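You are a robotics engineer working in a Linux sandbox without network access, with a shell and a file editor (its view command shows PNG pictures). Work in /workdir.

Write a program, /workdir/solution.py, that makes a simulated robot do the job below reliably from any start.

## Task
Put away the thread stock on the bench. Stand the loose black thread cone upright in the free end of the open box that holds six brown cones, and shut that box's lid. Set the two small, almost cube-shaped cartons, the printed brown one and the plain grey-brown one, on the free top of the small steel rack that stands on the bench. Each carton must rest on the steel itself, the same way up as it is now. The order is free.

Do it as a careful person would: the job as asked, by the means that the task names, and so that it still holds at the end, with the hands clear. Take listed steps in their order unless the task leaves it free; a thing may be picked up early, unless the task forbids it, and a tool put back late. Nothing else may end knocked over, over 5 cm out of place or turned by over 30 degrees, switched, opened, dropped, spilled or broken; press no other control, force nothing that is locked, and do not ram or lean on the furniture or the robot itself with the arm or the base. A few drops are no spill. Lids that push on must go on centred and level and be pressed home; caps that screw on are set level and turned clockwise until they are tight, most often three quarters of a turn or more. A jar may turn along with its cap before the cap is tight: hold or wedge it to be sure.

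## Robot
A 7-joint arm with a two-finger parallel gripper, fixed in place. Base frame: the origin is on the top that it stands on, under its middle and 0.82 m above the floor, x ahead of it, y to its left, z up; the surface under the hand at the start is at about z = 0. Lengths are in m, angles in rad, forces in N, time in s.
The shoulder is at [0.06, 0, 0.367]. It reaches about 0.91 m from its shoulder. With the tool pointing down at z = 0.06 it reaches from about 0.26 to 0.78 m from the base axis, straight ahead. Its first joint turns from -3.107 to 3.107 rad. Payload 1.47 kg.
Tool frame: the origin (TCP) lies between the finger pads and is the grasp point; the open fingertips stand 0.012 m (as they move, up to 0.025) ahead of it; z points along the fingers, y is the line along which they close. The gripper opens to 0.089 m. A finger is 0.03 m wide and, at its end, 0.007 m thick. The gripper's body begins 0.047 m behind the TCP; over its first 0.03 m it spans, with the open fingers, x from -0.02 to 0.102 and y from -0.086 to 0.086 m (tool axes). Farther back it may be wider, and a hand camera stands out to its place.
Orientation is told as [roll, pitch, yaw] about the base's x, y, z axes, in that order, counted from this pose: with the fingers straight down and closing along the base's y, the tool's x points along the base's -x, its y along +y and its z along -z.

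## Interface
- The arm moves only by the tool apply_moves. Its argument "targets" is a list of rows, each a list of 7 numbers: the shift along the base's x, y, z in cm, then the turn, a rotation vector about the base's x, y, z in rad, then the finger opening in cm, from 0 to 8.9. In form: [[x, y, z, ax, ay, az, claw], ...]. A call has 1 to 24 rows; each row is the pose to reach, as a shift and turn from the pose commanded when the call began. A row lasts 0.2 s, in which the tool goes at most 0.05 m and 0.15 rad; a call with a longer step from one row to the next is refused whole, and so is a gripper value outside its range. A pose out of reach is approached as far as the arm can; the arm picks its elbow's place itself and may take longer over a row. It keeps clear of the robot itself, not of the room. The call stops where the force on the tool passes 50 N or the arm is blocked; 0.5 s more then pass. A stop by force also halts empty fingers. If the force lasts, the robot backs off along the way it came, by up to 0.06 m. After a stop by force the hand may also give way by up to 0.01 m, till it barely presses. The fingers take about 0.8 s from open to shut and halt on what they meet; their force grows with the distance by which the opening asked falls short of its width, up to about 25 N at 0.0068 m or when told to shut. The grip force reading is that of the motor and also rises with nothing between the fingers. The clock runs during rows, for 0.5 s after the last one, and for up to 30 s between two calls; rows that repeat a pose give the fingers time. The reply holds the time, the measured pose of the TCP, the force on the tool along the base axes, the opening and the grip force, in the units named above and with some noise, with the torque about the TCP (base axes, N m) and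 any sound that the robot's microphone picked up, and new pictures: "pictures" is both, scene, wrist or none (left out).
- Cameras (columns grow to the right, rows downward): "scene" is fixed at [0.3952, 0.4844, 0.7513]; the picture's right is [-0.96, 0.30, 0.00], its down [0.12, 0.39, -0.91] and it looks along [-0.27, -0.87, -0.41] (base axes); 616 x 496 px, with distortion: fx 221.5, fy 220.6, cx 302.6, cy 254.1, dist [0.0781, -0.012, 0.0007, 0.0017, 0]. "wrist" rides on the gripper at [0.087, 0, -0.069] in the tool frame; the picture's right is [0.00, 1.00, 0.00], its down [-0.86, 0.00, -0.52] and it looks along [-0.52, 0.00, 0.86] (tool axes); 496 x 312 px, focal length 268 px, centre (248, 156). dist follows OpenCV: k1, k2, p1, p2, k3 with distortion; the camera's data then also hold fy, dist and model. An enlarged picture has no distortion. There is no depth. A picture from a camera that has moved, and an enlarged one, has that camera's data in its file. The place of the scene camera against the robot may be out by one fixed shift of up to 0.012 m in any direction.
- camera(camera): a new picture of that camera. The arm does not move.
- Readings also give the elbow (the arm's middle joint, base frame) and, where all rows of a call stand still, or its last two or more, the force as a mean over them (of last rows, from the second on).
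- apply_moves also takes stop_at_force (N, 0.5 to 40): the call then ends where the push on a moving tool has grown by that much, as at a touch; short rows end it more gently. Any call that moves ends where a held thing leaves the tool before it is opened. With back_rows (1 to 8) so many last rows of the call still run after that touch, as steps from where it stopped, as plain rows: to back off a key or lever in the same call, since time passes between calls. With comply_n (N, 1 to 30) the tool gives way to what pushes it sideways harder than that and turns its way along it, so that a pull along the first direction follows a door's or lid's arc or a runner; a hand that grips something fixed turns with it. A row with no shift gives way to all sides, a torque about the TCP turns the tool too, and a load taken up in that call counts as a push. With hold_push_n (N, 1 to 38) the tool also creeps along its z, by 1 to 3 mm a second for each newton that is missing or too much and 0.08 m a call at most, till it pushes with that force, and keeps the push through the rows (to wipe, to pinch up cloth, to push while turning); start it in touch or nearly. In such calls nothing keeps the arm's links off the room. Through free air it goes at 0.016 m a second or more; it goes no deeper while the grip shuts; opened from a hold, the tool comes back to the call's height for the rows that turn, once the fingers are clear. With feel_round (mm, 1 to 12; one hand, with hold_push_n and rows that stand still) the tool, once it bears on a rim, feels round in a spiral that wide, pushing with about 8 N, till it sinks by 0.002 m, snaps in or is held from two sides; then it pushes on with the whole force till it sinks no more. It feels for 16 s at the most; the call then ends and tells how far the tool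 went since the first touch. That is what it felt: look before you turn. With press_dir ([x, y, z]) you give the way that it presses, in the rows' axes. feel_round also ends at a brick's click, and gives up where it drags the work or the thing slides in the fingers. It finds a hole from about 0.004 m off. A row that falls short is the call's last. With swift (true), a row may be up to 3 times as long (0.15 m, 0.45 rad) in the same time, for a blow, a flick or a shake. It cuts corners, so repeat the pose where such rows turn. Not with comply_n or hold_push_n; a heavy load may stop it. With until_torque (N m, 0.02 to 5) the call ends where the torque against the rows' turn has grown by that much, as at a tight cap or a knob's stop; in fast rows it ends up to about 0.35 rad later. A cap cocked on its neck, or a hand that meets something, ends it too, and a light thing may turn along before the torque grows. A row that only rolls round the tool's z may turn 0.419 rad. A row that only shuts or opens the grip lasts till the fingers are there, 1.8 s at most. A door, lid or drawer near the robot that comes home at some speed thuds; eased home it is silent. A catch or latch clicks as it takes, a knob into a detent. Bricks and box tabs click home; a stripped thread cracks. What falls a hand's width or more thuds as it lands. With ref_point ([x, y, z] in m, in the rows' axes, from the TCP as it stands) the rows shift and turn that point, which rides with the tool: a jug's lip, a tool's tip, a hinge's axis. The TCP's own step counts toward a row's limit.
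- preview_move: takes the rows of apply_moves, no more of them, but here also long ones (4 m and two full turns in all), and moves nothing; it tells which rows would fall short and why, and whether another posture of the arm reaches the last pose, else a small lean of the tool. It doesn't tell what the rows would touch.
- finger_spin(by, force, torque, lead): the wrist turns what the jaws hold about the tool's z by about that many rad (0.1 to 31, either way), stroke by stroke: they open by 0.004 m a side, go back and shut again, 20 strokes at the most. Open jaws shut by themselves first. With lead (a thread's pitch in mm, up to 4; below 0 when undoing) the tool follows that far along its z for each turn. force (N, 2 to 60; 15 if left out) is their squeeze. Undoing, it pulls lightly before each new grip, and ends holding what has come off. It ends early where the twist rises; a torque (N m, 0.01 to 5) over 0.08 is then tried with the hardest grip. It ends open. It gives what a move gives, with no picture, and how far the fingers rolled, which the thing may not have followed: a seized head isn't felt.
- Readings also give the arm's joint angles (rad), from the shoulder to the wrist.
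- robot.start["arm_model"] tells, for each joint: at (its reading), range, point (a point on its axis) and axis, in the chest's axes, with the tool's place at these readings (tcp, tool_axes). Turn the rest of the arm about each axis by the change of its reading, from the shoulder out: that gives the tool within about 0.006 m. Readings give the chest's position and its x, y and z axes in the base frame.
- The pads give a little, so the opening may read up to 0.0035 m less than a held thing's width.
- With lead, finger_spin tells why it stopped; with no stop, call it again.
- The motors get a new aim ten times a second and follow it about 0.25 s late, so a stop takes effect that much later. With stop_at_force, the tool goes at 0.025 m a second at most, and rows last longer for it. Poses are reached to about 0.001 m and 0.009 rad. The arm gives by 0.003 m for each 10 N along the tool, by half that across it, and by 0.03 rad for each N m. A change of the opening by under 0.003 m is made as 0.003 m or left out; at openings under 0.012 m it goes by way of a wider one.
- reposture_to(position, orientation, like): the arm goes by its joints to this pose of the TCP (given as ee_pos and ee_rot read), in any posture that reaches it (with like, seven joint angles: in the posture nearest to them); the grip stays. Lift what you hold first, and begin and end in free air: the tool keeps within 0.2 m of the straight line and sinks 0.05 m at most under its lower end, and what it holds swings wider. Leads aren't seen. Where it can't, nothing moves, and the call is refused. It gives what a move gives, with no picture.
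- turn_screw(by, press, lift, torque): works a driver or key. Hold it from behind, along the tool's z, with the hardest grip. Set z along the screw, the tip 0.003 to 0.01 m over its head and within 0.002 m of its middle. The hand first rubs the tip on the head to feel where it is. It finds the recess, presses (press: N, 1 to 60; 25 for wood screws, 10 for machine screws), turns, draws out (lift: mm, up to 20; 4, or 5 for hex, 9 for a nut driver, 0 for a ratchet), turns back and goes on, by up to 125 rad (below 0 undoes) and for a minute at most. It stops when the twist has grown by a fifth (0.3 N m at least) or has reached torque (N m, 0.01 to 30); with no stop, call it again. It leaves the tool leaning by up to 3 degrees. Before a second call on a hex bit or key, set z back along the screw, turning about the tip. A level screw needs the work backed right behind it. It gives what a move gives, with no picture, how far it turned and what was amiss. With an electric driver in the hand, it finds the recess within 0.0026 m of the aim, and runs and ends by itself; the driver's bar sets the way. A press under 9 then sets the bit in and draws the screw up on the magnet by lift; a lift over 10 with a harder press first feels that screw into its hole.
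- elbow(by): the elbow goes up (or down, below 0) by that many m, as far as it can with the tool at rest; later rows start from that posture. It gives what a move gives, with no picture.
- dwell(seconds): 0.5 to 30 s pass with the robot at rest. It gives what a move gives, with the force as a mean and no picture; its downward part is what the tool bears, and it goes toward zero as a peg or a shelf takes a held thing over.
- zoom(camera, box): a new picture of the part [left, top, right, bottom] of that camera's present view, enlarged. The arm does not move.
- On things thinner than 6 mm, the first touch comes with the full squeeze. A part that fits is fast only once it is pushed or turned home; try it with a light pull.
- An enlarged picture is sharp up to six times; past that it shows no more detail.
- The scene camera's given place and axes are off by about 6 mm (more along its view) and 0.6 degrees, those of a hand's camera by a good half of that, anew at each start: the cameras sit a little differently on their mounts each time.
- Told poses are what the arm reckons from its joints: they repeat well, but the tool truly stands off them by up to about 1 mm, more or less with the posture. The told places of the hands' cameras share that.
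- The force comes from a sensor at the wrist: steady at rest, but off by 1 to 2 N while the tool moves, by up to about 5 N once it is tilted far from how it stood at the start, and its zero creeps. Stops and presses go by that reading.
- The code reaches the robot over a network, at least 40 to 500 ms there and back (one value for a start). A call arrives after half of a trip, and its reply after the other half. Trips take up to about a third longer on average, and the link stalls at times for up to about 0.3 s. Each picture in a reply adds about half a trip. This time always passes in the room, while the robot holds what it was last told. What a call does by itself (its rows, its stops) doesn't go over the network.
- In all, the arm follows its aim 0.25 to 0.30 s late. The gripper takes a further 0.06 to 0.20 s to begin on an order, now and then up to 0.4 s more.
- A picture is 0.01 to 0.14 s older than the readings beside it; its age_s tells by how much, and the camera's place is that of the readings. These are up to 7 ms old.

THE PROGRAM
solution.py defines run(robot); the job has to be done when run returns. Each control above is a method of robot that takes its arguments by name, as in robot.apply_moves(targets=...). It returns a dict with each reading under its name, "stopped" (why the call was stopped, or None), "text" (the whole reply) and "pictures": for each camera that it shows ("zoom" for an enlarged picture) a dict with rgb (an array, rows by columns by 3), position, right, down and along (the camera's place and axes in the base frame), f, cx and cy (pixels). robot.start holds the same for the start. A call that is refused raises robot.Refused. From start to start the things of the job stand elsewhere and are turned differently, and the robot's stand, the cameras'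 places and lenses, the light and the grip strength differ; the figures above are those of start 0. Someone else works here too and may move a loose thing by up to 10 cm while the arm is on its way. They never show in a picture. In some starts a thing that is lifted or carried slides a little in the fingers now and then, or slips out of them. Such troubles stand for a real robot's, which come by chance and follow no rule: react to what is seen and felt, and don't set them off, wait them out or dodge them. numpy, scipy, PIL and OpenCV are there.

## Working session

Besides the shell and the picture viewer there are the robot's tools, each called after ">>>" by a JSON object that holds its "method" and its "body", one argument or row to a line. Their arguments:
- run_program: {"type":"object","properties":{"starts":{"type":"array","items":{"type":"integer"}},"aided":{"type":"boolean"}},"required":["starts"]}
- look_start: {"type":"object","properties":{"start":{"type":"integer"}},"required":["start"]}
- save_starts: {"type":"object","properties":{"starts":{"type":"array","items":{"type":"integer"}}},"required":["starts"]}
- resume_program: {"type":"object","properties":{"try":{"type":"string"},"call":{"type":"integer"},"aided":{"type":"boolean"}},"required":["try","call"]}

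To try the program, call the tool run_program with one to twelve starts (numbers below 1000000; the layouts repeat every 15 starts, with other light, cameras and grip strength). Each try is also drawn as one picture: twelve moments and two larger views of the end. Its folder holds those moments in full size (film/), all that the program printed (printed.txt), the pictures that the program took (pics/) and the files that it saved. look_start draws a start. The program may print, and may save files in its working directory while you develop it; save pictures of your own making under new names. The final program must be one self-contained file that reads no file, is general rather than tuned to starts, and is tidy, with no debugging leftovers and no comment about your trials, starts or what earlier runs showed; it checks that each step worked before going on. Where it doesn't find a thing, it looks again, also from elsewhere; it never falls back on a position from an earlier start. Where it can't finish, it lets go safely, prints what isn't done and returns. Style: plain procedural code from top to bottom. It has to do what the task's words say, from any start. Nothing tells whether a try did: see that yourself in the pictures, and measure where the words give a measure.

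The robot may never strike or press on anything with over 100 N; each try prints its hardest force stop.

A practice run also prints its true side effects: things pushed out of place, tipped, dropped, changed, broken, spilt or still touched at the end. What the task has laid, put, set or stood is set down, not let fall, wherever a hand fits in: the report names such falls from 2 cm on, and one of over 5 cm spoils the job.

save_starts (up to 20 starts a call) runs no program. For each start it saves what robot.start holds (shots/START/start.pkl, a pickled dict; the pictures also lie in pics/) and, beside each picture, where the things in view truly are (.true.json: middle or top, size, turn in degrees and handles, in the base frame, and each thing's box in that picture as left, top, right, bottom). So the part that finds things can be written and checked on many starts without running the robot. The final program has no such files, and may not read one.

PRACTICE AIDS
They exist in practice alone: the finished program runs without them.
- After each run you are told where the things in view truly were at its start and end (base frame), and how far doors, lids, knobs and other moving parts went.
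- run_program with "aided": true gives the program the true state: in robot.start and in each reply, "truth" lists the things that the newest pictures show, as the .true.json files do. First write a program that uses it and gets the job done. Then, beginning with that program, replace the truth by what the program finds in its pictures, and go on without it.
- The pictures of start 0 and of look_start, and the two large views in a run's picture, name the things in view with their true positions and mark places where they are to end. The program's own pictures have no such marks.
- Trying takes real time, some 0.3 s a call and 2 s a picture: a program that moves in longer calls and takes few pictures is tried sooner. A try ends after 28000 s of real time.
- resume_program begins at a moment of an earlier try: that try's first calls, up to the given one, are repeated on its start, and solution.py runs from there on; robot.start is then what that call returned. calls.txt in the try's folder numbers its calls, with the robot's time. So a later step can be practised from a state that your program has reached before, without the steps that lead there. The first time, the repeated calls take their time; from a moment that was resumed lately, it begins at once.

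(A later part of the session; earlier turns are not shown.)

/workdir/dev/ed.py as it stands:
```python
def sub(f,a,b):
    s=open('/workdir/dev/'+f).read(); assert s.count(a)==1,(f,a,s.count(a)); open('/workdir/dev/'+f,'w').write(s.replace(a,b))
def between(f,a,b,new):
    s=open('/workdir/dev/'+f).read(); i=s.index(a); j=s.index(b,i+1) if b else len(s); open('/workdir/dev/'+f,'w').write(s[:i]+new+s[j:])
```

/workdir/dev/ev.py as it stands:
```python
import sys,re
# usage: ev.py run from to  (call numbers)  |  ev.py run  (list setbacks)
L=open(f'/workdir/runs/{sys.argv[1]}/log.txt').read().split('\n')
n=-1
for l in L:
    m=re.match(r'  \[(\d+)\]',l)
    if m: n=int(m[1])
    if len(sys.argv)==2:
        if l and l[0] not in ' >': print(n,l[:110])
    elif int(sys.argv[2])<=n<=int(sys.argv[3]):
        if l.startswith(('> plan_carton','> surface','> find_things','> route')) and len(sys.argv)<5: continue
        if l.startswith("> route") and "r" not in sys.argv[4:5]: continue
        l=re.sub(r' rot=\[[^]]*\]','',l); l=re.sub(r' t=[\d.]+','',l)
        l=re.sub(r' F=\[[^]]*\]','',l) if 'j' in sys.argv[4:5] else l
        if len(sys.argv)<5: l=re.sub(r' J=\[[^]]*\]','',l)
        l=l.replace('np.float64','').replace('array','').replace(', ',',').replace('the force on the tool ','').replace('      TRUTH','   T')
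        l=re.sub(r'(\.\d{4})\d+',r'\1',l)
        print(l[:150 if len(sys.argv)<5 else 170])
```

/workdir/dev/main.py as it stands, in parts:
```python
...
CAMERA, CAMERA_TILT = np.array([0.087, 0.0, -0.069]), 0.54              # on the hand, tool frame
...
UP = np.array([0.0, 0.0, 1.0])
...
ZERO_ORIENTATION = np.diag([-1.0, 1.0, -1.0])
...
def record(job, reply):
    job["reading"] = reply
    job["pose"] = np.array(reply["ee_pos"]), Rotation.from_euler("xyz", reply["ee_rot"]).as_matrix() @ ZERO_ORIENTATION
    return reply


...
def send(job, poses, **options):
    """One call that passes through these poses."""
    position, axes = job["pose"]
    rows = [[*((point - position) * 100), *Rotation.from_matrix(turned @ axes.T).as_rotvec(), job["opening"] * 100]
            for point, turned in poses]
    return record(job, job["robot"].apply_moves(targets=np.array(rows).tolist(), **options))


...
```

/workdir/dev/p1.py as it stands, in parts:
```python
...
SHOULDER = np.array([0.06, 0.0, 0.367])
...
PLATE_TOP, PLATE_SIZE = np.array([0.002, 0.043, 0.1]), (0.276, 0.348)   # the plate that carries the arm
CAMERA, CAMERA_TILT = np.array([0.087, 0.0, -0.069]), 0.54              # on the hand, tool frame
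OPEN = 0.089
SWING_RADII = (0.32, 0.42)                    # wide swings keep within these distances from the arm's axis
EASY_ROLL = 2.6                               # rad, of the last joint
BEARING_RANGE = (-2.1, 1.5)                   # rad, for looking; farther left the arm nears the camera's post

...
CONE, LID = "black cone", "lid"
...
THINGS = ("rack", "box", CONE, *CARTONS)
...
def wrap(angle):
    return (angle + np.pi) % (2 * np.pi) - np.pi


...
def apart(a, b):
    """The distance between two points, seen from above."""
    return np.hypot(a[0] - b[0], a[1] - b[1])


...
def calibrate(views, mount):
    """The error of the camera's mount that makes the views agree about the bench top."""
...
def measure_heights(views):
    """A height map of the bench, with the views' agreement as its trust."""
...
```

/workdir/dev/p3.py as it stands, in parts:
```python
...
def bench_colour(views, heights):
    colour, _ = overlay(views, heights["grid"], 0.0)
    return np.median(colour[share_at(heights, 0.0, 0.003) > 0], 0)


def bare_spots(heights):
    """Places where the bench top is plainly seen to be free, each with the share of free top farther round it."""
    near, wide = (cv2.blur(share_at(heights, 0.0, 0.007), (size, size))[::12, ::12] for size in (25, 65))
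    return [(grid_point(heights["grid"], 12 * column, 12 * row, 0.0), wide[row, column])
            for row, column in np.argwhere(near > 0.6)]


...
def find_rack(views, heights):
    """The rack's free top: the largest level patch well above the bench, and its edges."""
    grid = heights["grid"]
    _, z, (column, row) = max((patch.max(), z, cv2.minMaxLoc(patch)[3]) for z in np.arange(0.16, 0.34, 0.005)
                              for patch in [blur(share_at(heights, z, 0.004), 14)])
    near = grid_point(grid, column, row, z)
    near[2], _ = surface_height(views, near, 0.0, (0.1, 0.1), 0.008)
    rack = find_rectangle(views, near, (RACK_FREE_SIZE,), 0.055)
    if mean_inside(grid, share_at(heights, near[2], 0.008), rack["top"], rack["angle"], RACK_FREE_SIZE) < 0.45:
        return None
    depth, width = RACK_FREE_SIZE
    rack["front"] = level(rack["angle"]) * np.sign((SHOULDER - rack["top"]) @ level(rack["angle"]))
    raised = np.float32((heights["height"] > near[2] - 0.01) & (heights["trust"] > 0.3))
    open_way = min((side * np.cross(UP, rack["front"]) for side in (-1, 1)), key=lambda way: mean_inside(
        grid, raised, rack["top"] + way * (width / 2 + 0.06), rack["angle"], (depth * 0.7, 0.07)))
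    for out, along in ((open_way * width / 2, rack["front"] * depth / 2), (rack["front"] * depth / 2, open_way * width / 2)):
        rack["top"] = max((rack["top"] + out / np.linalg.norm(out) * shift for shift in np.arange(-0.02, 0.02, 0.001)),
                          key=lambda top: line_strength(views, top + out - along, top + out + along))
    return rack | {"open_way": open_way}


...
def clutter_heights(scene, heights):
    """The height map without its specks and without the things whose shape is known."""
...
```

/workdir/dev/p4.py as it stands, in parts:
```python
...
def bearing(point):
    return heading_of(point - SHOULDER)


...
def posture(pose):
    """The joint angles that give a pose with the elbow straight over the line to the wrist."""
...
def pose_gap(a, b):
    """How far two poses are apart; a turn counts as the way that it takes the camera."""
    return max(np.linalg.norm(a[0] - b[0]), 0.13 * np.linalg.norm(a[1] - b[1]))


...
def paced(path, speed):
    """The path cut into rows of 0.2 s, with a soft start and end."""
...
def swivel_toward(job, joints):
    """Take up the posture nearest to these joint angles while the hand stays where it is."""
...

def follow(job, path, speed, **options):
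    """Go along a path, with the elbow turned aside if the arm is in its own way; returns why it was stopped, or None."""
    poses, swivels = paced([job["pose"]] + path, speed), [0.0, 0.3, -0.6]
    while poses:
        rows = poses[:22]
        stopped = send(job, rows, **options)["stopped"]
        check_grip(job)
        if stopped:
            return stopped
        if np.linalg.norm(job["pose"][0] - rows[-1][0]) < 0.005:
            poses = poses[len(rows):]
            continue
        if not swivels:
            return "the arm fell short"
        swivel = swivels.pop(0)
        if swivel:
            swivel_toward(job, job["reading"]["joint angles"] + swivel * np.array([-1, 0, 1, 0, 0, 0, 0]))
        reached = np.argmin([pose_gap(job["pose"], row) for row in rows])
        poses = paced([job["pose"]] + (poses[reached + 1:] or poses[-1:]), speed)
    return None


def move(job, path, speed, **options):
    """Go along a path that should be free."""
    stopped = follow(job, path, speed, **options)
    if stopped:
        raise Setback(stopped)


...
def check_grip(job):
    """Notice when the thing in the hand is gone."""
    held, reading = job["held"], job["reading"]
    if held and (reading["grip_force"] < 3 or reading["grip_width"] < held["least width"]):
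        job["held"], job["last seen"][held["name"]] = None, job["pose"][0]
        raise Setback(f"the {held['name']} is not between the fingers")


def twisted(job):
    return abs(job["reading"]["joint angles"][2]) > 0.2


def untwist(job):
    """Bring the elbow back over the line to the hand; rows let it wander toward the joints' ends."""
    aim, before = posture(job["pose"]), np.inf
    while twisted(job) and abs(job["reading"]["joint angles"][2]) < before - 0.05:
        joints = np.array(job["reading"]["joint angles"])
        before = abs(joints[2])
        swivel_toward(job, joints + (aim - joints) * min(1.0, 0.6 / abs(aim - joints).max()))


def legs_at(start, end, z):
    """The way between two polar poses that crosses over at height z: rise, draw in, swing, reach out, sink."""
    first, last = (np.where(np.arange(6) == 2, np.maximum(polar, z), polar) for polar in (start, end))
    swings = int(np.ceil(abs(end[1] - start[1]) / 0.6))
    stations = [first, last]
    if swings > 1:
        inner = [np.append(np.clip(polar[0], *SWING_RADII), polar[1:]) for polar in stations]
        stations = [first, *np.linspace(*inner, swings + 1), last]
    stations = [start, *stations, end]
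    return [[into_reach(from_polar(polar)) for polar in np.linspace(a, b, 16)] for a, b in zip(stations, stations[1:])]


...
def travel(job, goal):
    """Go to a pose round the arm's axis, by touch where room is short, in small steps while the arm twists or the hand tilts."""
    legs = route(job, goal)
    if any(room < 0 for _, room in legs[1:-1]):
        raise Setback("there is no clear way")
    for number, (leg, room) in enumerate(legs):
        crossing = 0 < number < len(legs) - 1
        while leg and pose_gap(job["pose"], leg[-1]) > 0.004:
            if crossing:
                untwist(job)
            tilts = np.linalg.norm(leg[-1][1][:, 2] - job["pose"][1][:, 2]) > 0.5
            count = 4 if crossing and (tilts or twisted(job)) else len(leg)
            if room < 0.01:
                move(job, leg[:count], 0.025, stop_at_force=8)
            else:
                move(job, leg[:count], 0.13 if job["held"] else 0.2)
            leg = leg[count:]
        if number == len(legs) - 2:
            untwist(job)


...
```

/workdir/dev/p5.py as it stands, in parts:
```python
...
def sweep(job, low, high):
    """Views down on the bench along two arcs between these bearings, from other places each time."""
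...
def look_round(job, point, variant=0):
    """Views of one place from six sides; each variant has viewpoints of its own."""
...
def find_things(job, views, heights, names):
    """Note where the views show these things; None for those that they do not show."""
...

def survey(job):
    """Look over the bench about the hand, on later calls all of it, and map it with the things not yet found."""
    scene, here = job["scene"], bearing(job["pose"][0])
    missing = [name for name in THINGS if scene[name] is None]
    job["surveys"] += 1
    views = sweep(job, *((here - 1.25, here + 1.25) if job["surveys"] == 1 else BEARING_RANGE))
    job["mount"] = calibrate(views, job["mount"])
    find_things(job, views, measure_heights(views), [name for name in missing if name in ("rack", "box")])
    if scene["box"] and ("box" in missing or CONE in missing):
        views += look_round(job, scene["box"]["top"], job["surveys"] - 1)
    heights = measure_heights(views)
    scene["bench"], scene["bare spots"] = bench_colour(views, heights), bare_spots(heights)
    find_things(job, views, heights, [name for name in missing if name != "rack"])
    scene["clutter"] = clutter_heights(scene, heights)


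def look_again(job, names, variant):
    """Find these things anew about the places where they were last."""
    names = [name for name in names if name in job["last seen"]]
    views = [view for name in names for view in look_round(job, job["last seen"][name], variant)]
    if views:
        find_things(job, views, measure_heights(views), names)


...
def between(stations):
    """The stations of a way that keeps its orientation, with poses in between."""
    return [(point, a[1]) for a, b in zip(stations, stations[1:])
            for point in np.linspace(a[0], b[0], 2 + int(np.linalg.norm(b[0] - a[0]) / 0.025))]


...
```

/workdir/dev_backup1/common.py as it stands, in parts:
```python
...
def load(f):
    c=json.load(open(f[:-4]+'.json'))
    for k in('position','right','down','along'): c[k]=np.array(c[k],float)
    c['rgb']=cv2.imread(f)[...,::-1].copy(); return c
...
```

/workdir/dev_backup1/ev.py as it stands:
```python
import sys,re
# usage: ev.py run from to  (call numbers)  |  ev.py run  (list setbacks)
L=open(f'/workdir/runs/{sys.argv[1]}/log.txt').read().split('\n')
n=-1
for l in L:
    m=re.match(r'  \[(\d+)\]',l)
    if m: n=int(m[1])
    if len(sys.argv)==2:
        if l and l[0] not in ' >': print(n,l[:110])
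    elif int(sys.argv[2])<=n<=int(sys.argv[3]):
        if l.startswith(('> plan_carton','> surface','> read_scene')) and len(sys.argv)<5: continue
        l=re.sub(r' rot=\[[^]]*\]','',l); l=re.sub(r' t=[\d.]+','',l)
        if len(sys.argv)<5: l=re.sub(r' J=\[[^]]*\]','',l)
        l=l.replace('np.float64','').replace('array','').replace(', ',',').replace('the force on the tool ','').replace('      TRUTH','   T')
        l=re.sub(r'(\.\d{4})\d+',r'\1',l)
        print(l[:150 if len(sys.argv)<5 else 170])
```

```bash
cd /workdir; python dev/ev.py 023_start60 200 222 j | cut -c1-175; echo; python dev/ev.py 023_start55 158 166 | cut -c1-175;  python dev/ev.py 023_start55 184 195 | cut -c1-175
```

```text
  [200] pos=[-0.0227,-0.3681,0.5301] w=0.0 g=22.1 J=[-1.169,0.014,-0.387,1.456,-0.356,2.051,1.768]  
  [201] pos=[-0.0222,-0.3683,0.5299] w=0.0 g=22.4 J=[-1.169,0.014,-0.387,1.457,-0.358,2.051,1.768]  
  [202] pos=[-0.0223,-0.3683,0.5299] w=0.0 g=23.0 J=[-1.169,0.014,-0.387,1.457,-0.358,2.051,1.768]  
> find_things (0.4s) (6,([-0.0016,-0.0007, 0.0027,-0.0064, 0.0022,-0.001 ]),{'plain grey carton': {'score': 1.1548,'top': ([ 0.0366,-0.2187, 0.081 ]),'angle': (1.5707)},'
> plan_carton (1.3s) ('plain grey carton',(0.0068),'[ 0.0366 -0.2187  0.06  ] head=-90 lean=-0.00 J=[-0.   -0.05 -0.1 ]',([-0., 0., 0.]),([-0., 0., 0.]))
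  [203] pos=[-0.0222,-0.3683,0.5299] w=0.0887 g=0.1 J=[-1.169,0.014,-0.387,1.457,-0.358,2.051,1.77]  
  [204] pos=[-0.0222,-0.3682,0.5299] w=0.0887 g=0.1 J=[-1.169,0.014,-0.387,1.457,-0.358,2.051,1.77]  
  [205] pos=[-0.0076,-0.3394,0.4901] w=0.0887 g=0.1 J=[-1.127,-0.206,-0.374,1.766,-0.332,1.887,1.527]  
  [206] pos=[-0.0078,-0.3395,0.4898] w=0.0887 g=0.1 J=[-1.525,-0.19,-0.031,1.772,-0.281,1.864,1.468]  
  [207] pos=[0.0373,-0.2187,0.3296] w=0.0887 g=0.0 J=[-1.592,-0.948,-0.066,2.751,-0.052,1.339,-0.049]  
  [208] pos=[0.036,-0.2187,0.2934] w=0.0887 g=0.0 J=[-1.585,-0.932,-0.08,2.847,-0.073,1.23,-0.037]  stopped in row 4: the arm was blocked (arm near the robot's body); the
plain grey carton: stopped in row 4: the arm was blocked (arm near the robot's body); the commanded pose is now the measured one
  [209] pos=[0.0357,-0.2185,0.2951] w=0.0887 g=0.1 J=[-1.585,-0.934,-0.08,2.843,-0.073,1.236,-0.037]  stopped in row 3: the arm was blocked (arm near the robot's body); t
  [210] pos=[0.0357,-0.2186,0.2952] w=0.0 g=21.4 J=[-1.585,-0.934,-0.08,2.843,-0.073,1.236,-0.037]  
  [211] pos=[0.0357,-0.2183,0.2953] w=0.0 g=21.5 J=[-1.583,-0.934,-0.082,2.843,-0.075,1.237,-0.035]  stopped in row 2: the arm was blocked (arm near the robot's body); th
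plain grey carton: stopped in row 2: the arm was blocked (arm near the robot's body); the commanded pose is now the measured one
  [212] pos=[0.0357,-0.2181,0.2953] w=0.0 g=21.2 J=[-1.583,-0.935,-0.082,2.843,-0.075,1.237,-0.035]  stopped in row 2: the arm was blocked (arm near the robot's body); th
  [213] pos=[0.0357,-0.2183,0.2958] w=0.0 g=21.8 J=[-1.581,-0.937,-0.082,2.843,-0.077,1.239,-0.033]  stopped in row 2: the arm was blocked (forearm on the robot's body); 
plain grey carton: stopped in row 2: the arm was blocked (forearm on the robot's body); the commanded pose is now the measured one
  [214] pos=[0.0352,-0.2185,0.2977] w=0.0 g=22.0 J=[-1.581,-0.939,-0.082,2.838,-0.079,1.244,-0.033]  stopped in row 3: the arm was blocked (forearm on the robot's body); 
  [215] pos=[0.0347,-0.2186,0.2982] w=0.0 g=21.6 J=[-1.583,-0.939,-0.084,2.836,-0.079,1.246,-0.033]  stopped in row 2: the arm was blocked (forearm on the robot's body); 
plain grey carton: stopped in row 2: the arm was blocked (forearm on the robot's body); the commanded pose is now the measured one
  [216] pos=[0.034,-0.2175,0.3021] w=0.0 g=22.1 J=[-1.583,-0.941,-0.084,2.824,-0.082,1.264,-0.031]  stopped in row 4: the arm was blocked (forearm on the robot's body); t
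  [217] pos=[0.0335,-0.2172,0.3019] w=0.0 g=21.5 J=[-1.583,-0.939,-0.086,2.824,-0.082,1.264,-0.033]  stopped in row 1: the arm was blocked (forearm on the robot's body); 
plain grey carton: stopped in row 1: the arm was blocked (forearm on the robot's body); the commanded pose is now the measured one
  [218] pos=[0.0325,-0.2167,0.3238] w=0.0 g=21.7 J=[-1.58,-0.948,-0.082,2.766,-0.082,1.33,-0.026]  stopped in row 8: the arm was blocked (forearm on the robot's body); th
  [219] pos=[-0.036,-0.2767,0.4009] w=0.0 g=21.1 J=[-2.231,-0.504,0.494,2.265,-0.166,1.55,1.824]  
  [220] pos=[-0.0362,-0.2768,0.4007] w=0.0 g=21.6 J=[-1.604,-0.428,-0.005,2.253,-0.349,1.618,2.046]  
  [221] pos=[-0.0362,-0.2768,0.4006] w=0.0 g=21.4 J=[-1.606,-0.428,-0.003,2.253,-0.349,1.618,2.044]  
  [222] pos=[0.0785,-0.2933,0.4014] w=0.0 g=21.3 J=[-1.41,-0.447,0.157,2.264,-0.295,1.581,1.991]  

  [158] pos=[0.0123,-0.2172,0.1352] F=[0.2,-0.3,0.6] w=0.0877 g=0.1  
> confirm_outline (0.5s) ({'score': 0.8485,'top': ([ 0.0116,-0.2171, 0.081 ]),'angle': (-0.0603)},([-0.0005, 0.    , 0.    ]))
  [159] pos=[0.0115,-0.2171,0.0602] F=[0.1,-0.3,0.5] w=0.0877 g=0.0  
  [160] pos=[0.0116,-0.2169,0.0605] F=[1.3,0.4,2.1] w=0.0789 g=10.8  
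  [161] pos=[0.0113,-0.2174,0.18] F=[0.0,-0.3,-1.7] w=0.0789 g=10.5  
   T grey thread box ([0.014,-0.216,0.162],-4.0,0,None)
  [162] pos=[0.012,-0.2171,0.3996] F=[0.2,-0.2,-1.9] w=0.0789 g=9.9  
   T grey thread box ([0.015,-0.217,0.382],-4.0,0,None)
  [163] pos=[0.0983,-0.3846,0.3946] F=[0.2,-0.4,1.4] w=0.0748 g=0.2 crack stopped in row 11: passed its limit at 50 N (the readings are from after the
   T grey thread box ([0.124,-0.396,0.313],1.0,0,None)
BUMPED Sitarvik box of orange thread [-0.044,-0.509,0.318] 0.0192
plain grey carton: the plain grey carton is not between the fingers
  [164] pos=[0.0981,-0.3833,0.4906] F=[0.4,-0.2,0.5] w=0.0748 g=0.0  
  [165] pos=[0.0972,-0.3841,0.4948] F=[0.2,-0.3,0.6] w=0.0748 g=0.0  
  [166] pos=[0.0972,-0.3842,0.4946] F=[0.4,-0.3,0.8] w=0.0 g=20.9  
  [184] pos=[0.0499,-0.3982,0.5679] F=[-0.3,-0.4,-0.3] w=0.0887 g=0.0  
  [185] pos=[0.0646,-0.398,0.551] F=[-0.2,-0.5,0.1] w=0.0887 g=0.0  
  [186] pos=[0.0651,-0.3981,0.551] F=[-0.1,-0.6,-0.2] w=0.0887 g=0.0  
  [187] pos=[0.1198,-0.3935,0.4896] F=[0.2,-0.3,0.4] w=0.0887 g=0.1  
  [188] pos=[0.1253,-0.393,0.4833] F=[0.4,-0.2,0.7] w=0.0887 g=0.0  
  [189] pos=[0.1253,-0.393,0.4832] F=[0.3,-0.1,1.0] w=0.0887 g=0.1  
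  [190] pos=[0.1253,-0.393,0.4833] F=[0.4,-0.1,0.9] w=0.0887 g=0.0  
> confirm_outline (0.6s) ({'score': 0.6534,'top': ([ 0.1267,-0.3915, 0.354 ]),'angle': (0.0047)},([0.001,0.001,0.   ]))
  [191] pos=[0.1267,-0.3916,0.4078] F=[0.5,-0.3,0.5] w=0.0887 g=0.0  
  [192] pos=[0.1267,-0.3916,0.408] F=[0.3,-0.1,0.7] w=0.0887 g=0.1  
> confirm_outline (0.6s) ({'score': 0.7056,'top': ([ 0.1252,-0.392 , 0.354 ]),'angle': (0.0268)},([-0.0015,-0.0005, 0.    ]))
  [193] pos=[0.1258,-0.3917,0.333] F=[0.6,-0.5,0.7] w=0.0887 g=0.0  
  [194] pos=[0.1258,-0.392,0.3333] F=[0.6,-1.2,1.4] w=0.0751 g=0.7  
   T grey thread box ([0.124,-0.393,0.313],1.0,0,None)
plain grey carton: the plain grey carton is not between the fingers
  [195] pos=[0.1258,-0.3922,0.434] F=[0.4,-0.1,0.3] w=0.0748 g=0.1  
```

```bash
cd /workdir; ls runs/023_start60/film runs/023_start60/pics | head -20; grep -E "^  \[(207|208|218)\]" runs/023_start60/log.txt | cut -c1-330; cat runs/023_start60/pics/000_scene.json 2>/dev/null| head -c 400; for s in 53 56 59 60; do grep -E "pos=\[0.0[345][0-9]*, -0.2[12][0-9]*, 0.2[01]" runs/023_start$s/log.txt | head -1 | grep -o "J=[^]]*]"; done
```

```text
runs/023_start60/film:
00_0s.png
01_23s.png
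02_45s.png
03_62s.png
04_101s.png
05_149s.png
06_190s.png
07_241s.png
08_307s.png
09_363s.png
10_452s.png
11_556s.png

runs/023_start60/pics:
000_scene.json
000_scene.png
000_wrist.json
000_wrist.png
004_wrist.json
  [207] t=460.9 pos=[0.0373, -0.2187, 0.3296] rot=[-0.004, 0.0, 1.573] F=[0.9, -1.4, 0.2] w=0.0887 g=0.0 J=[-1.592, -0.948, -0.066, 2.751, -0.052, 1.339, -0.049]  
  [208] t=462.3 pos=[0.036, -0.2187, 0.2934] rot=[0.005, -0.005, 1.571] F=[0.8, -0.9, 0.4] w=0.0887 g=0.0 J=[-1.585, -0.932, -0.08, 2.847, -0.073, 1.23, -0.037]  stopped in row 4: the arm was blocked (arm near the robot's body); the commanded pose is now the measured one
  [218] t=477.5 pos=[0.0325, -0.2167, 0.3238] rot=[0.014, -0.009, 1.561] F=[0.7, -0.8, 0.3] w=0.0 g=21.7 J=[-1.58, -0.948, -0.082, 2.766, -0.082, 1.33, -0.026]  stopped in row 8: the arm was blocked (forearm on the robot's body); the commanded pose is now the measured on
{"position": [0.4004, 0.4843, 0.59], "right": [-0.9996, -0.0275, 0.0], "down": [-0.0131, 0.4772, -0.8787], "along": [0.0242, -0.8784, -0.4774], "f": 280.4, "cx": 302.6, "cy": 254.1, "fy": 279.3, "dist": [0.0781, -0.012, 0.0007, 0.0017, 0], "model": "radial", "age_s": 0.105}J=[-1.593, -0.768, -0.005, 3.021, 0.002, 0.894, -0.871]
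J=[-1.681, -0.785, 0.007, 3.03, 0.012, 0.901, -0.126]
J=[-1.649, -0.785, -0.012, 3.037, -0.009, 0.892, -0.066]
J=[-1.669, -0.791, 0.003, 3.039, 0.007, 0.892, -0.119]
```

View /workdir/runs/023_start60/film.png

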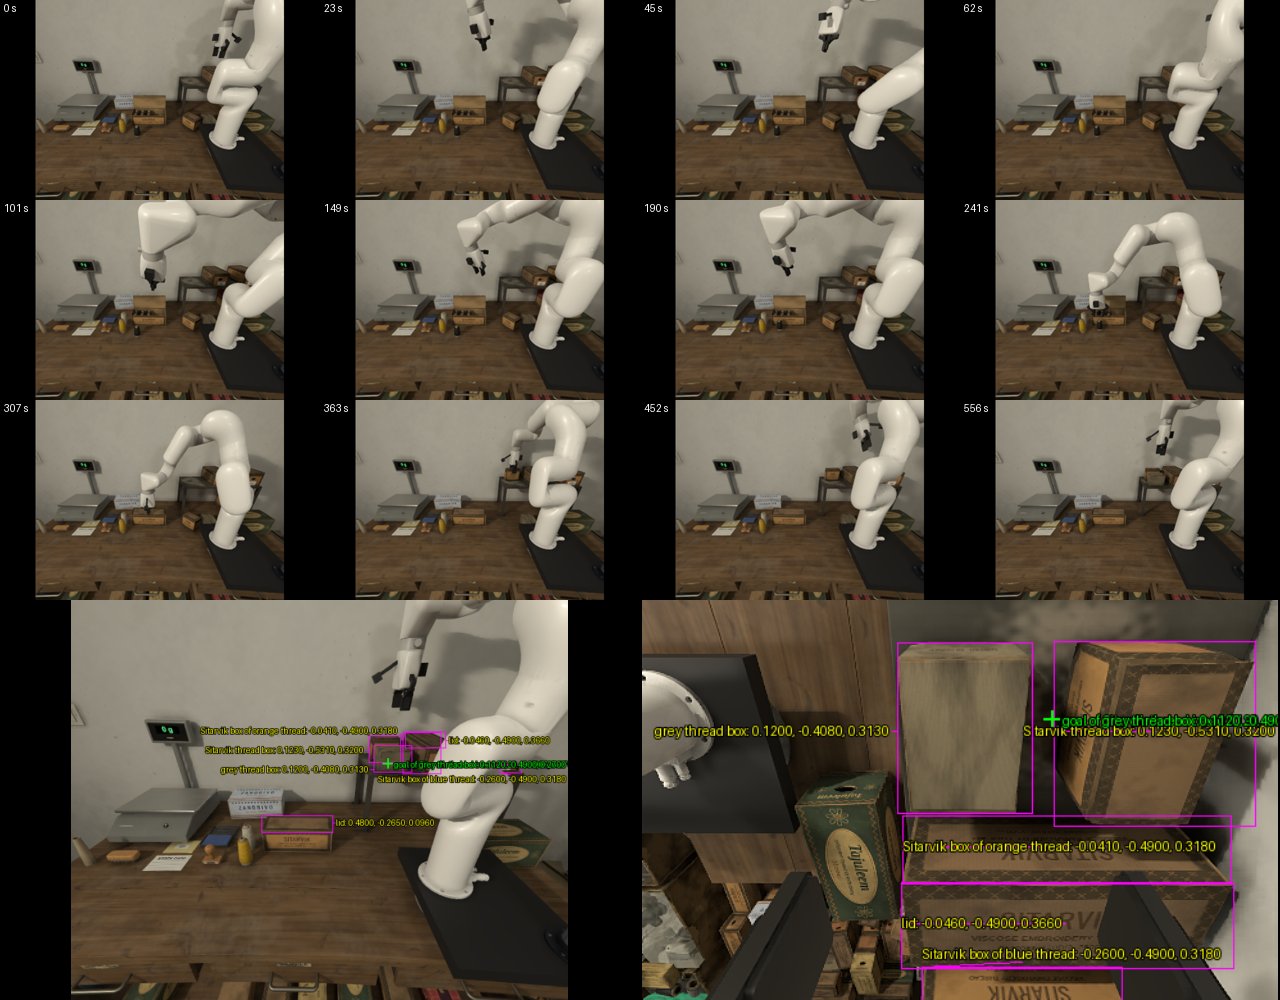

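```bash
cd /workdir; cat > dev/d19.py <<'EOF'
import glob,re,ast,json,sys
import numpy as np
def elbow(J):
    a=J[1]; 
    # shoulder frame: upper arm 0.293 along the axis, 0.0525 offset turned by J3
    ax=np.array([np.sin(a)*np.cos(J[0]),np.sin(a)*np.sin(J[0]),np.cos(a)])
    fw=np.array([np.cos(a)*np.cos(J[0]),np.cos(a)*np.sin(J[0]),-np.sin(a)]); lf=np.cross(ax,fw)
    return np.array([0.06,0,0.367])+0.293*ax+0.0525*(np.cos(J[2])*fw+np.sin(J[2])*lf)
def seg(p,a,b):
    t=np.clip((p-a)@(b-a)/((b-a)@(b-a)),0,1); return np.linalg.norm(p-a-t*(b-a))
if __name__=='__main__':
  for d in sorted(glob.glob('runs/01[189]*')+glob.glob('runs/02[2-9]*')):
    try: cam=np.array(json.load(open(d+'/pics/000_scene.json'))['position']); L=open(d+'/log.txt').read().split('\n')
    except Exception: continue
    best=(9,);bp=(9,);bl=0
    for l in L:
        m=re.match(r'  \[(\d+)\] t=.*J=(\[.*?\])',l)
        if m:
            J=ast.literal_eval(m[2]); e=elbow(J)
            best=min(best,(round(seg(e,np.array([-0.09,0.17,cam[2]]),cam),3),int(m[1]),e.round(2).tolist()))
            bp=min(bp,(round(np.hypot(e[0]+0.09,e[1]-0.17),3),int(m[1])))
            bl+='blocked' in l
    print(d[5:],cam.round(2),'boom',best,'pole',bp,'BLOCKED' if bl else '')
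EOF
python dev/d19.py | sed 's/np.float64//g'
```

```text
011_start19 [0.06 0.64 0.74] boom ((0.177), 135, [0.04, 0.09, 0.65]) pole ((0.119), 48) 
011_start20 [0.39 0.49 0.59] boom ((0.039), 60, [0.02, 0.2, 0.59]) pole ((0.078), 61) 
011_start25 [0.39 0.64 0.75] boom ((0.148), 243, [-0.02, 0.12, 0.63]) pole ((0.073), 62) 
011_start26 [0.4  0.48 0.59] boom ((0.035), 66, [0.02, 0.2, 0.58]) pole ((0.069), 213) 
011_start27 [0.4  0.48 0.59] boom ((0.037), 64, [0.04, 0.22, 0.57]) pole ((0.109), 133) 
011_start3 [0.22 0.64 0.74] boom ((0.172), 47, [-0.08, 0.05, 0.62]) pole ((0.124), 47) 
018_start19 [0.06 0.64 0.74] boom ((0.147), 366, [-0.02, 0.1, 0.64]) pole ((0.1), 366) 
018_start20 [0.39 0.49 0.59] boom ((0.061), 223, [0.07, 0.2, 0.58]) pole ((0.074), 249) 
018_start26 [0.4  0.48 0.59] boom ((0.066), 221, [0.06, 0.19, 0.6]) pole ((0.072), 124) 
018_start3 [0.22 0.64 0.74] boom ((0.163), 41, [-0.03, 0.06, 0.65]) pole ((0.13), 41) 
018_start40 [0.4  0.49 0.75] boom ((0.151), 236, [-0.03, 0.09, 0.64]) pole ((0.099), 236) 
018_start7 [0.4  0.48 0.59] boom ((0.039), 199, [0.04, 0.21, 0.57]) pole ((0.081), 168) 
019_start41 [0.4  0.48 0.75] boom ((0.15), 171, [0.0, 0.11, 0.64]) pole ((0.094), 170) 
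019_start42 [0.39 0.49 0.59] boom ((0.071), 223, [0.08, 0.19, 0.59]) pole ((0.077), 160) 
019_start43 [0.4  0.49 0.75] boom ((0.145), 123, [-0.02, 0.13, 0.62]) pole ((0.07), 125) 
019_start44 [0.4  0.48 0.59] boom ((0.055), 144, [0.06, 0.2, 0.58]) pole ((0.084), 124) 
019_start45 [0.4  0.48 0.59] boom ((0.063), 149, [0.07, 0.2, 0.59]) pole ((0.115), 129) 
019_start46 [0.4  0.63 0.75] boom ((0.148), 142, [-0.05, 0.11, 0.62]) pole ((0.067), 143) 
019_start47 [0.39 0.49 0.75] boom ((0.147), 126, [-0.0, 0.12, 0.63]) pole ((0.099), 126) 
019_start48 [0.06 0.65 0.74] boom ((0.156), 53, [-0.02, 0.07, 0.64]) pole ((0.118), 53) 
019_start49 [ 0.23 -0.49  0.75] boom ((0.092), 39, [0.0, -0.0, 0.66]) pole ((0.17), 36) 
019_start50 [0.4  0.48 0.59] boom ((0.064), 130, [0.08, 0.2, 0.58]) pole ((0.076), 119) 
019_start51 [0.39 0.64 0.74] boom ((0.192), 69, [0.1, 0.15, 0.62]) pole ((0.185), 0) 
019_start52 [0.22 0.64 0.75] boom ((0.151), 219, [-0.01, 0.12, 0.63]) pole ((0.09), 219) 
022_start42 [0.39 0.49 0.59] boom ((0.065), 148, [0.07, 0.2, 0.59]) pole ((0.079), 119) 
022_start43 [0.4  0.49 0.75] boom ((0.145), 123, [-0.02, 0.14, 0.62]) pole ((0.083), 123) 
023_start53 [0.4  0.48 0.59] boom ((0.057), 136, [0.07, 0.2, 0.59]) pole ((0.108), 117) 
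023_start54 [0.4  0.48 0.59] boom ((0.07), 129, [0.06, 0.18, 0.6]) pole ((0.092), 122) 
023_start55 [0.4  0.48 0.59] boom ((0.059), 162, [0.07, 0.2, 0.59]) pole ((0.074), 143) 
023_start56 [0.4  0.48 0.75] boom ((0.146), 113, [-0.03, 0.13, 0.62]) pole ((0.074), 113) 
023_start57 [0.4  0.48 0.59] boom ((0.065), 121, [0.06, 0.19, 0.6]) pole ((0.073), 114) 
023_start58 [0.41 0.63 0.75] boom ((0.15), 213, [-0.05, 0.1, 0.63]) pole ((0.082), 213) 
023_start59 [0.4  0.48 0.59] boom ((0.06), 162, [0.07, 0.2, 0.58]) pole ((0.122), 45) 
023_start60 [0.4  0.48 0.59] boom ((0.049), 218, [0.06, 0.21, 0.58]) pole ((0.109), 146) BLOCKED
023_start61 [0.4  0.48 0.59] boom ((0.051), 0, [0.07, 0.23, 0.56]) pole ((0.066), 2) 
023_start62 [0.39 0.49 0.75] boom ((0.144), 120, [-0.03, 0.13, 0.62]) pole ((0.076), 120) BLOCKED
023_start63 [0.39 0.64 0.75] boom ((0.175), 79, [0.06, 0.19, 0.6]) pole ((0.112), 142) 
023_start64 [0.06 0.65 0.74] boom ((0.162), 42, [-0.02, 0.06, 0.65]) pole ((0.091), 185) 
```

```bash
cd /workdir; cat dev/main.py > solution.py; cat >> solution.py <<'EOF'

def run(robot):
    from PIL import Image
    job={"robot":robot,"opening":0.0,"held":None}; record(job,robot.start)
    for k,(cam,target) in enumerate((((0.55,0.1,0.45),(0.1,0.3,0.6)),((0.6,0.2,0.3),(0.05,0.25,0.55)),((0.3,0.55,0.3),(0.05,0.25,0.6)))):
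        cam,target=np.array(cam),np.array(target)
        along=(target-cam)/np.linalg.norm(target-cam)
        for s in (1,-1):
            right=s*np.cross(along,UP); right/=np.linalg.norm(right); down=np.cross(along,right)
            C=np.array([[0,1,0],[-0.86,0,-0.52],[-0.52,0,0.86]]); C/=np.linalg.norm(C,axis=1)[:,None]
            axes=np.array([right,down,along]).T@C
            pos=cam-axes@CAMERA
            try:
                record(job,robot.reposture_to(position=pos.tolist(),orientation=Rotation.from_matrix(axes@ZERO_ORIENTATION).as_euler("xyz").tolist()))
            except robot.Refused as e:
                print(k,s,str(e)[:100]); continue
            p=send(job,[job["pose"]]*2,pictures="wrist")["pictures"]["wrist"]
            Image.fromarray(p["rgb"][::s,::s]).save(f"stand{k}.png"); print(k,s,{a:np.round(p[a],4).tolist() for a in ("position","right","down","along")})
            break
EOF
```

```text
(no output)
```

>>> {"method": "run_program", "body": {
  "starts": [60],
  "aided": true
}}

```text
start 60: the program ran to its end; ended at 7 s after 7 calls; force stops 0; side effects: none; picture: runs/024_start60/film.png
truly, at the start (base frame, m): thread cone middle [0.55, -0.12, 0.042], turned 90.0 degrees; rack box 4 top [0.48, -0.27, 0.003], turned 90.0 degrees; lid middle [0.48, -0.337, 0.154], turned to 105.0 degrees (shut 0.0, open 130.0); Sitarvik thread box middle [0.163, -0.221, 0.05], turned 41.0 degrees; bench rack shelf top [0.112, -0.49, 0.27], turned 90.0 degrees; grey thread box middle [0.04, -0.22, 0.043], turned 90.0 degrees; lid middle [-0.046, -0.49, 0.366], turned to -0.0 degrees (shut 0.0, open 130.0); Sitarvik box of orange thread middle [-0.041, -0.49, 0.318], turned -180.0 degrees; Sitarvik box of blue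 thread middle [-0.26, -0.49, 0.318], turned -180.0 degrees
truly, at the end (base frame, m): thread cone middle [0.55, -0.12, 0.042], turned 90.0 degrees; lid middle [0.48, -0.337, 0.154], turned to 105.0 degrees (shut 0.0, open 130.0); Sitarvik thread box middle [0.163, -0.221, 0.05], turned 41.0 degrees; bench rack shelf top [0.112, -0.49, 0.27], turned 90.0 degrees; grey thread box middle [0.04, -0.22, 0.043], turned 90.0 degrees
truly, parts that move: lid turns from 0 (shut) to 130 (open) degrees: 105 at the start, 105 to 105 on the way, 105 at the end; lid turns from 0 (shut) to 130 (open) degrees: -0 at the start, -0 to -0 on the way, -0 at the end; lid turns from 0 (shut) to 130 (open) degrees: 105 at the start, 105 to 105 on the way, 105 at the end
0 1 it found no way there; nothing moved
0 -1 {'position': [0.5494, 0.0993, 0.4489], 'right': [-0.4069, -0.9135, -0.0017], 'down': [0.2679, -0.1212, 0.9558], 'along': [-0.8734, 0.3884, 0.294]}
1 1 it found no way there; nothing moved
1 -1 it found no way there; nothing moved
2 1 it found no way there; nothing moved
2 -1 it found no way there; nothing moved
```

View /workdir/runs/024_start60/stand0.png

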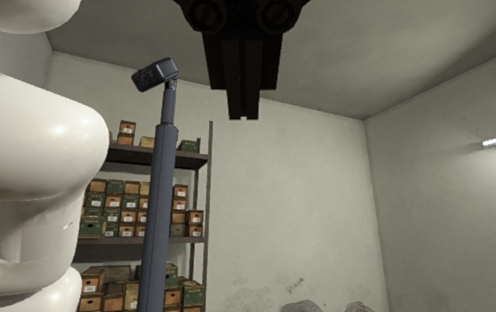

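```bash
cd /workdir; grep -h "TRUTH lid" runs/023_start6[03]/log.txt runs/018_start3/log.txt | cut -c1-120 | head -30; python - <<'EOF'
import json,glob
for s in ('2','3','60'):
    for f in glob.glob(f'/workdir/shots/{s}/*.true.json')+glob.glob(f'/workdir/shots/{s}/pics/*.true.json'):
        d=json.load(open(f)); d=d if isinstance(d,list) else d.get('things',d)
        print(f,[(t.get('pivot'),t.get('now')) for t in d if t['name']=='lid'])
EOF
```

```text
      TRUTH lid ([0.48, -0.323, 0.098], None, None, 105.0)
      TRUTH lid ([0.48, -0.323, 0.098], None, None, 16.0)
      TRUTH lid ([0.48, -0.323, 0.098], None, None, 14.9)
      TRUTH lid ([0.323, 0.68, 0.098], None, None, 105.0)
      TRUTH lid ([0.323, 0.68, 0.098], None, None, 14.8)
      TRUTH lid ([0.323, 0.68, 0.098], None, None, 13.6)
      TRUTH lid ([0.323, 0.68, 0.098], None, None, 105.0)
      TRUTH lid ([0.323, 0.68, 0.098], None, None, 14.7)
      TRUTH lid ([0.323, 0.68, 0.098], None, None, 14.0)
/workdir/shots/2/pics/000_wrist.true.json [([0.48, -0.323, 0.098], 105.0), ([0.012, -0.49, 0.367], -0.0), ([-0.207, -0.49, 0.367], -0.0)]
/workdir/shots/2/pics/000_scene.true.json [([0.48, -0.323, 0.098], 105.0), ([0.012, -0.49, 0.367], -0.0), ([-0.207, -0.49, 0.367], -0.0)]
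/workdir/shots/3/pics/000_wrist.true.json [([0.323, 0.68, 0.098], 105.0), ([0.49, 0.212, 0.367], -0.0)]
/workdir/shots/3/pics/000_scene.true.json [([0.323, 0.68, 0.098], 105.0), ([0.49, 0.212, 0.367], -0.0)]
```

```bash
cd /workdir/dev; grep -E "^  \[16[12]\]" ../runs/023_start62/log.txt | cut -c1-260; python - <<'EOF'
from ed import *
sub('p1.py','''CAMERA, CAMERA_TILT =''','''MAST = np.array([-0.09, 0.17, 0.0])           # on that plate
CAMERA, CAMERA_TILT =''')
sub('p1.py',"farther left the arm nears the camera's post","farther left the arm nears the mast")
sub('p1.py','''EASY_ROLL = 2.6 ''','''SWIVEL = np.array([-0.35, 0, 0.35, 0, 0, 0, 0])     # rad, a change of the joints that turns the elbow aside
EASY_ROLL = 2.6 ''')
between('p4.py','def follow','def move(','''def follow(job, path, speed, **options):
    """Go along a path, turning the elbow from the mast if it hinders; returns why the arm was stopped, or None."""
    poses, hitches = paced([job["pose"]] + path, speed), 0
    while poses:
        rows = poses[:22]
        stopped = send(job, rows, **options)["stopped"]
        check_grip(job)
        if not stopped and np.linalg.norm(job["pose"][0] - rows[-1][0]) < 0.005:
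            poses = poses[len(rows):]
            continue
        hitches += 1
        if hitches > 3 or (stopped and "robot's body" not in stopped):
            return stopped or "the arm fell short"
        if stopped or hitches > 1:
            side = np.sign(wrap(bearing(MAST) - bearing(job["reading"]["elbow"])))
            swivel_toward(job, job["reading"]["joint angles"] + side * SWIVEL)
        reached = np.argmin([pose_gap(job["pose"], row) for row in rows])
        poses = paced([job["pose"]] + (poses[reached + 1:] or poses[-1:]), speed)
    return None


''')
between('p4.py','def twisted','def legs_at','''def easy_posture(job, goal):
    """The joint angles for the present pose with the elbow upright, or aside if it folds back beside the mast."""
    beside = any(apart(point, SHOULDER) < 0.3 and wrap(bearing(point) - bearing(MAST) + np.pi) < -0.5
                 for point, _ in (job["pose"], goal))
    return posture(job["pose"]) + beside * SWIVEL


def twist(job, goal):
    return abs(job["reading"]["joint angles"] - easy_posture(job, goal))[2]


def untwist(job, goal):
    """Bring the elbow into its easy posture; rows let it wander toward the joints' ends."""
    before = np.inf
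    while 0.2 < twist(job, goal) < before - 0.05:
        joints, before = np.array(job["reading"]["joint angles"]), twist(job, goal)
        change = easy_posture(job, goal) - joints
        swivel_toward(job, joints + change * min(1.0, 0.6 / abs(change).max()))


''')
sub('p4.py','''                untwist(job)
            tilts''','''                untwist(job, leg[-1])
            tilts''')
sub('p4.py','(tilts or twisted(job))','(tilts or twist(job, leg[-1]) > 0.2)')
sub('p4.py','''            untwist(job)

''','''            untwist(job, goal)

''')
sub('p3.py','''    raised = np.float32((heights["height"] > near[2] - 0.01) & (heights["trust"] > 0.3))
''','''    raised = np.float32(np.sign(heights["height"] - near[2] + 0.01) * (heights["trust"] > 0.3))
''')
between('p5.py','def survey','def look_again','''def survey(job):
    """Look over the bench about the hand, on later calls all of it, and map it with the things not yet found."""
    scene, here = job["scene"], bearing(job["pose"][0])
    missing = [name for name in THINGS if scene[name] is None]
    job["surveys"] += 1
    low, high = (here - 1.25, here + 1.25) if job["surveys"] == 1 else BEARING_RANGE
    views = sweep(job, low, high)
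    job["mount"] = calibrate(views, job["mount"])
    find_things(job, views, measure_heights(views), [name for name in missing if name in ("rack", "box")])
    if scene["rack"] and not low + 0.5 < bearing(scene["rack"]["top"]) < high - 0.5:
        views += sweep(job, *(bearing(scene["rack"]["top"]) + np.array([-0.6, 0.6])))
    if scene["box"] and ("box" in missing or CONE in missing):
        views += look_round(job, scene["box"]["top"], job["surveys"] - 1)
    heights = measure_heights(views)
    scene["bench"], scene["bare spots"] = bench_colour(views, heights), bare_spots(heights)
    find_things(job, views, heights, missing)
    scene["clutter"] = clutter_heights(scene, heights)


''')
EOF
grep -n "twisted\|untwist" p*.py; sh build.sh
```

```text
  [161] t=393.8 pos=[0.1029, -0.5292, 0.4655] rot=[-0.002, -0.003, -3.142] F=[0.0, 0.1, -0.3] w=0.0881 g=0.1 J=[-1.354, 0.208, -0.159, 1.388, 0.03, 1.55, -1.511]  
  [162] t=397.2 pos=[0.0448, -0.3015, 0.3221] rot=[0.007, -0.002, 2.003] F=[0.1, 0.1, -0.3] w=0.0881 g=0.1 J=[-1.492, -0.59, -0.108, 2.583, -0.073, 1.145, -0.415]  stopped in row 13: the arm was blocked (arm near the robot's body); the commanded pose is now th
p4.py:169:def untwist(job, goal):
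p4.py:217:                untwist(job, leg[-1])
p4.py:226:            untwist(job, goal)
1416 main.py
```

```bash
cd /workdir; wc -l dev/p*.py; grep -n "robot's body" dev/p*.py; cat dev/build.sh
```

```text
  290 dev/p1.py
  102 dev/p2.py
  244 dev/p3.py
  235 dev/p4.py
  545 dev/p5.py
 1416 total
dev/p4.py:122:        if hitches > 3 or (stopped and "robot's body" not in stopped):
cd /workdir/dev; cat p1.py p2.py p3.py p4.py p5.py > main.py
if [ "$1" = final ]; then cp main.py ../solution.py; else cat main.py tail.py > ../solution.py; fi
python3 -m pyflakes main.py 2>/dev/null; python3 -c "import ast;ast.parse(open('/workdir/solution.py').read())"; wc -l main.py
```

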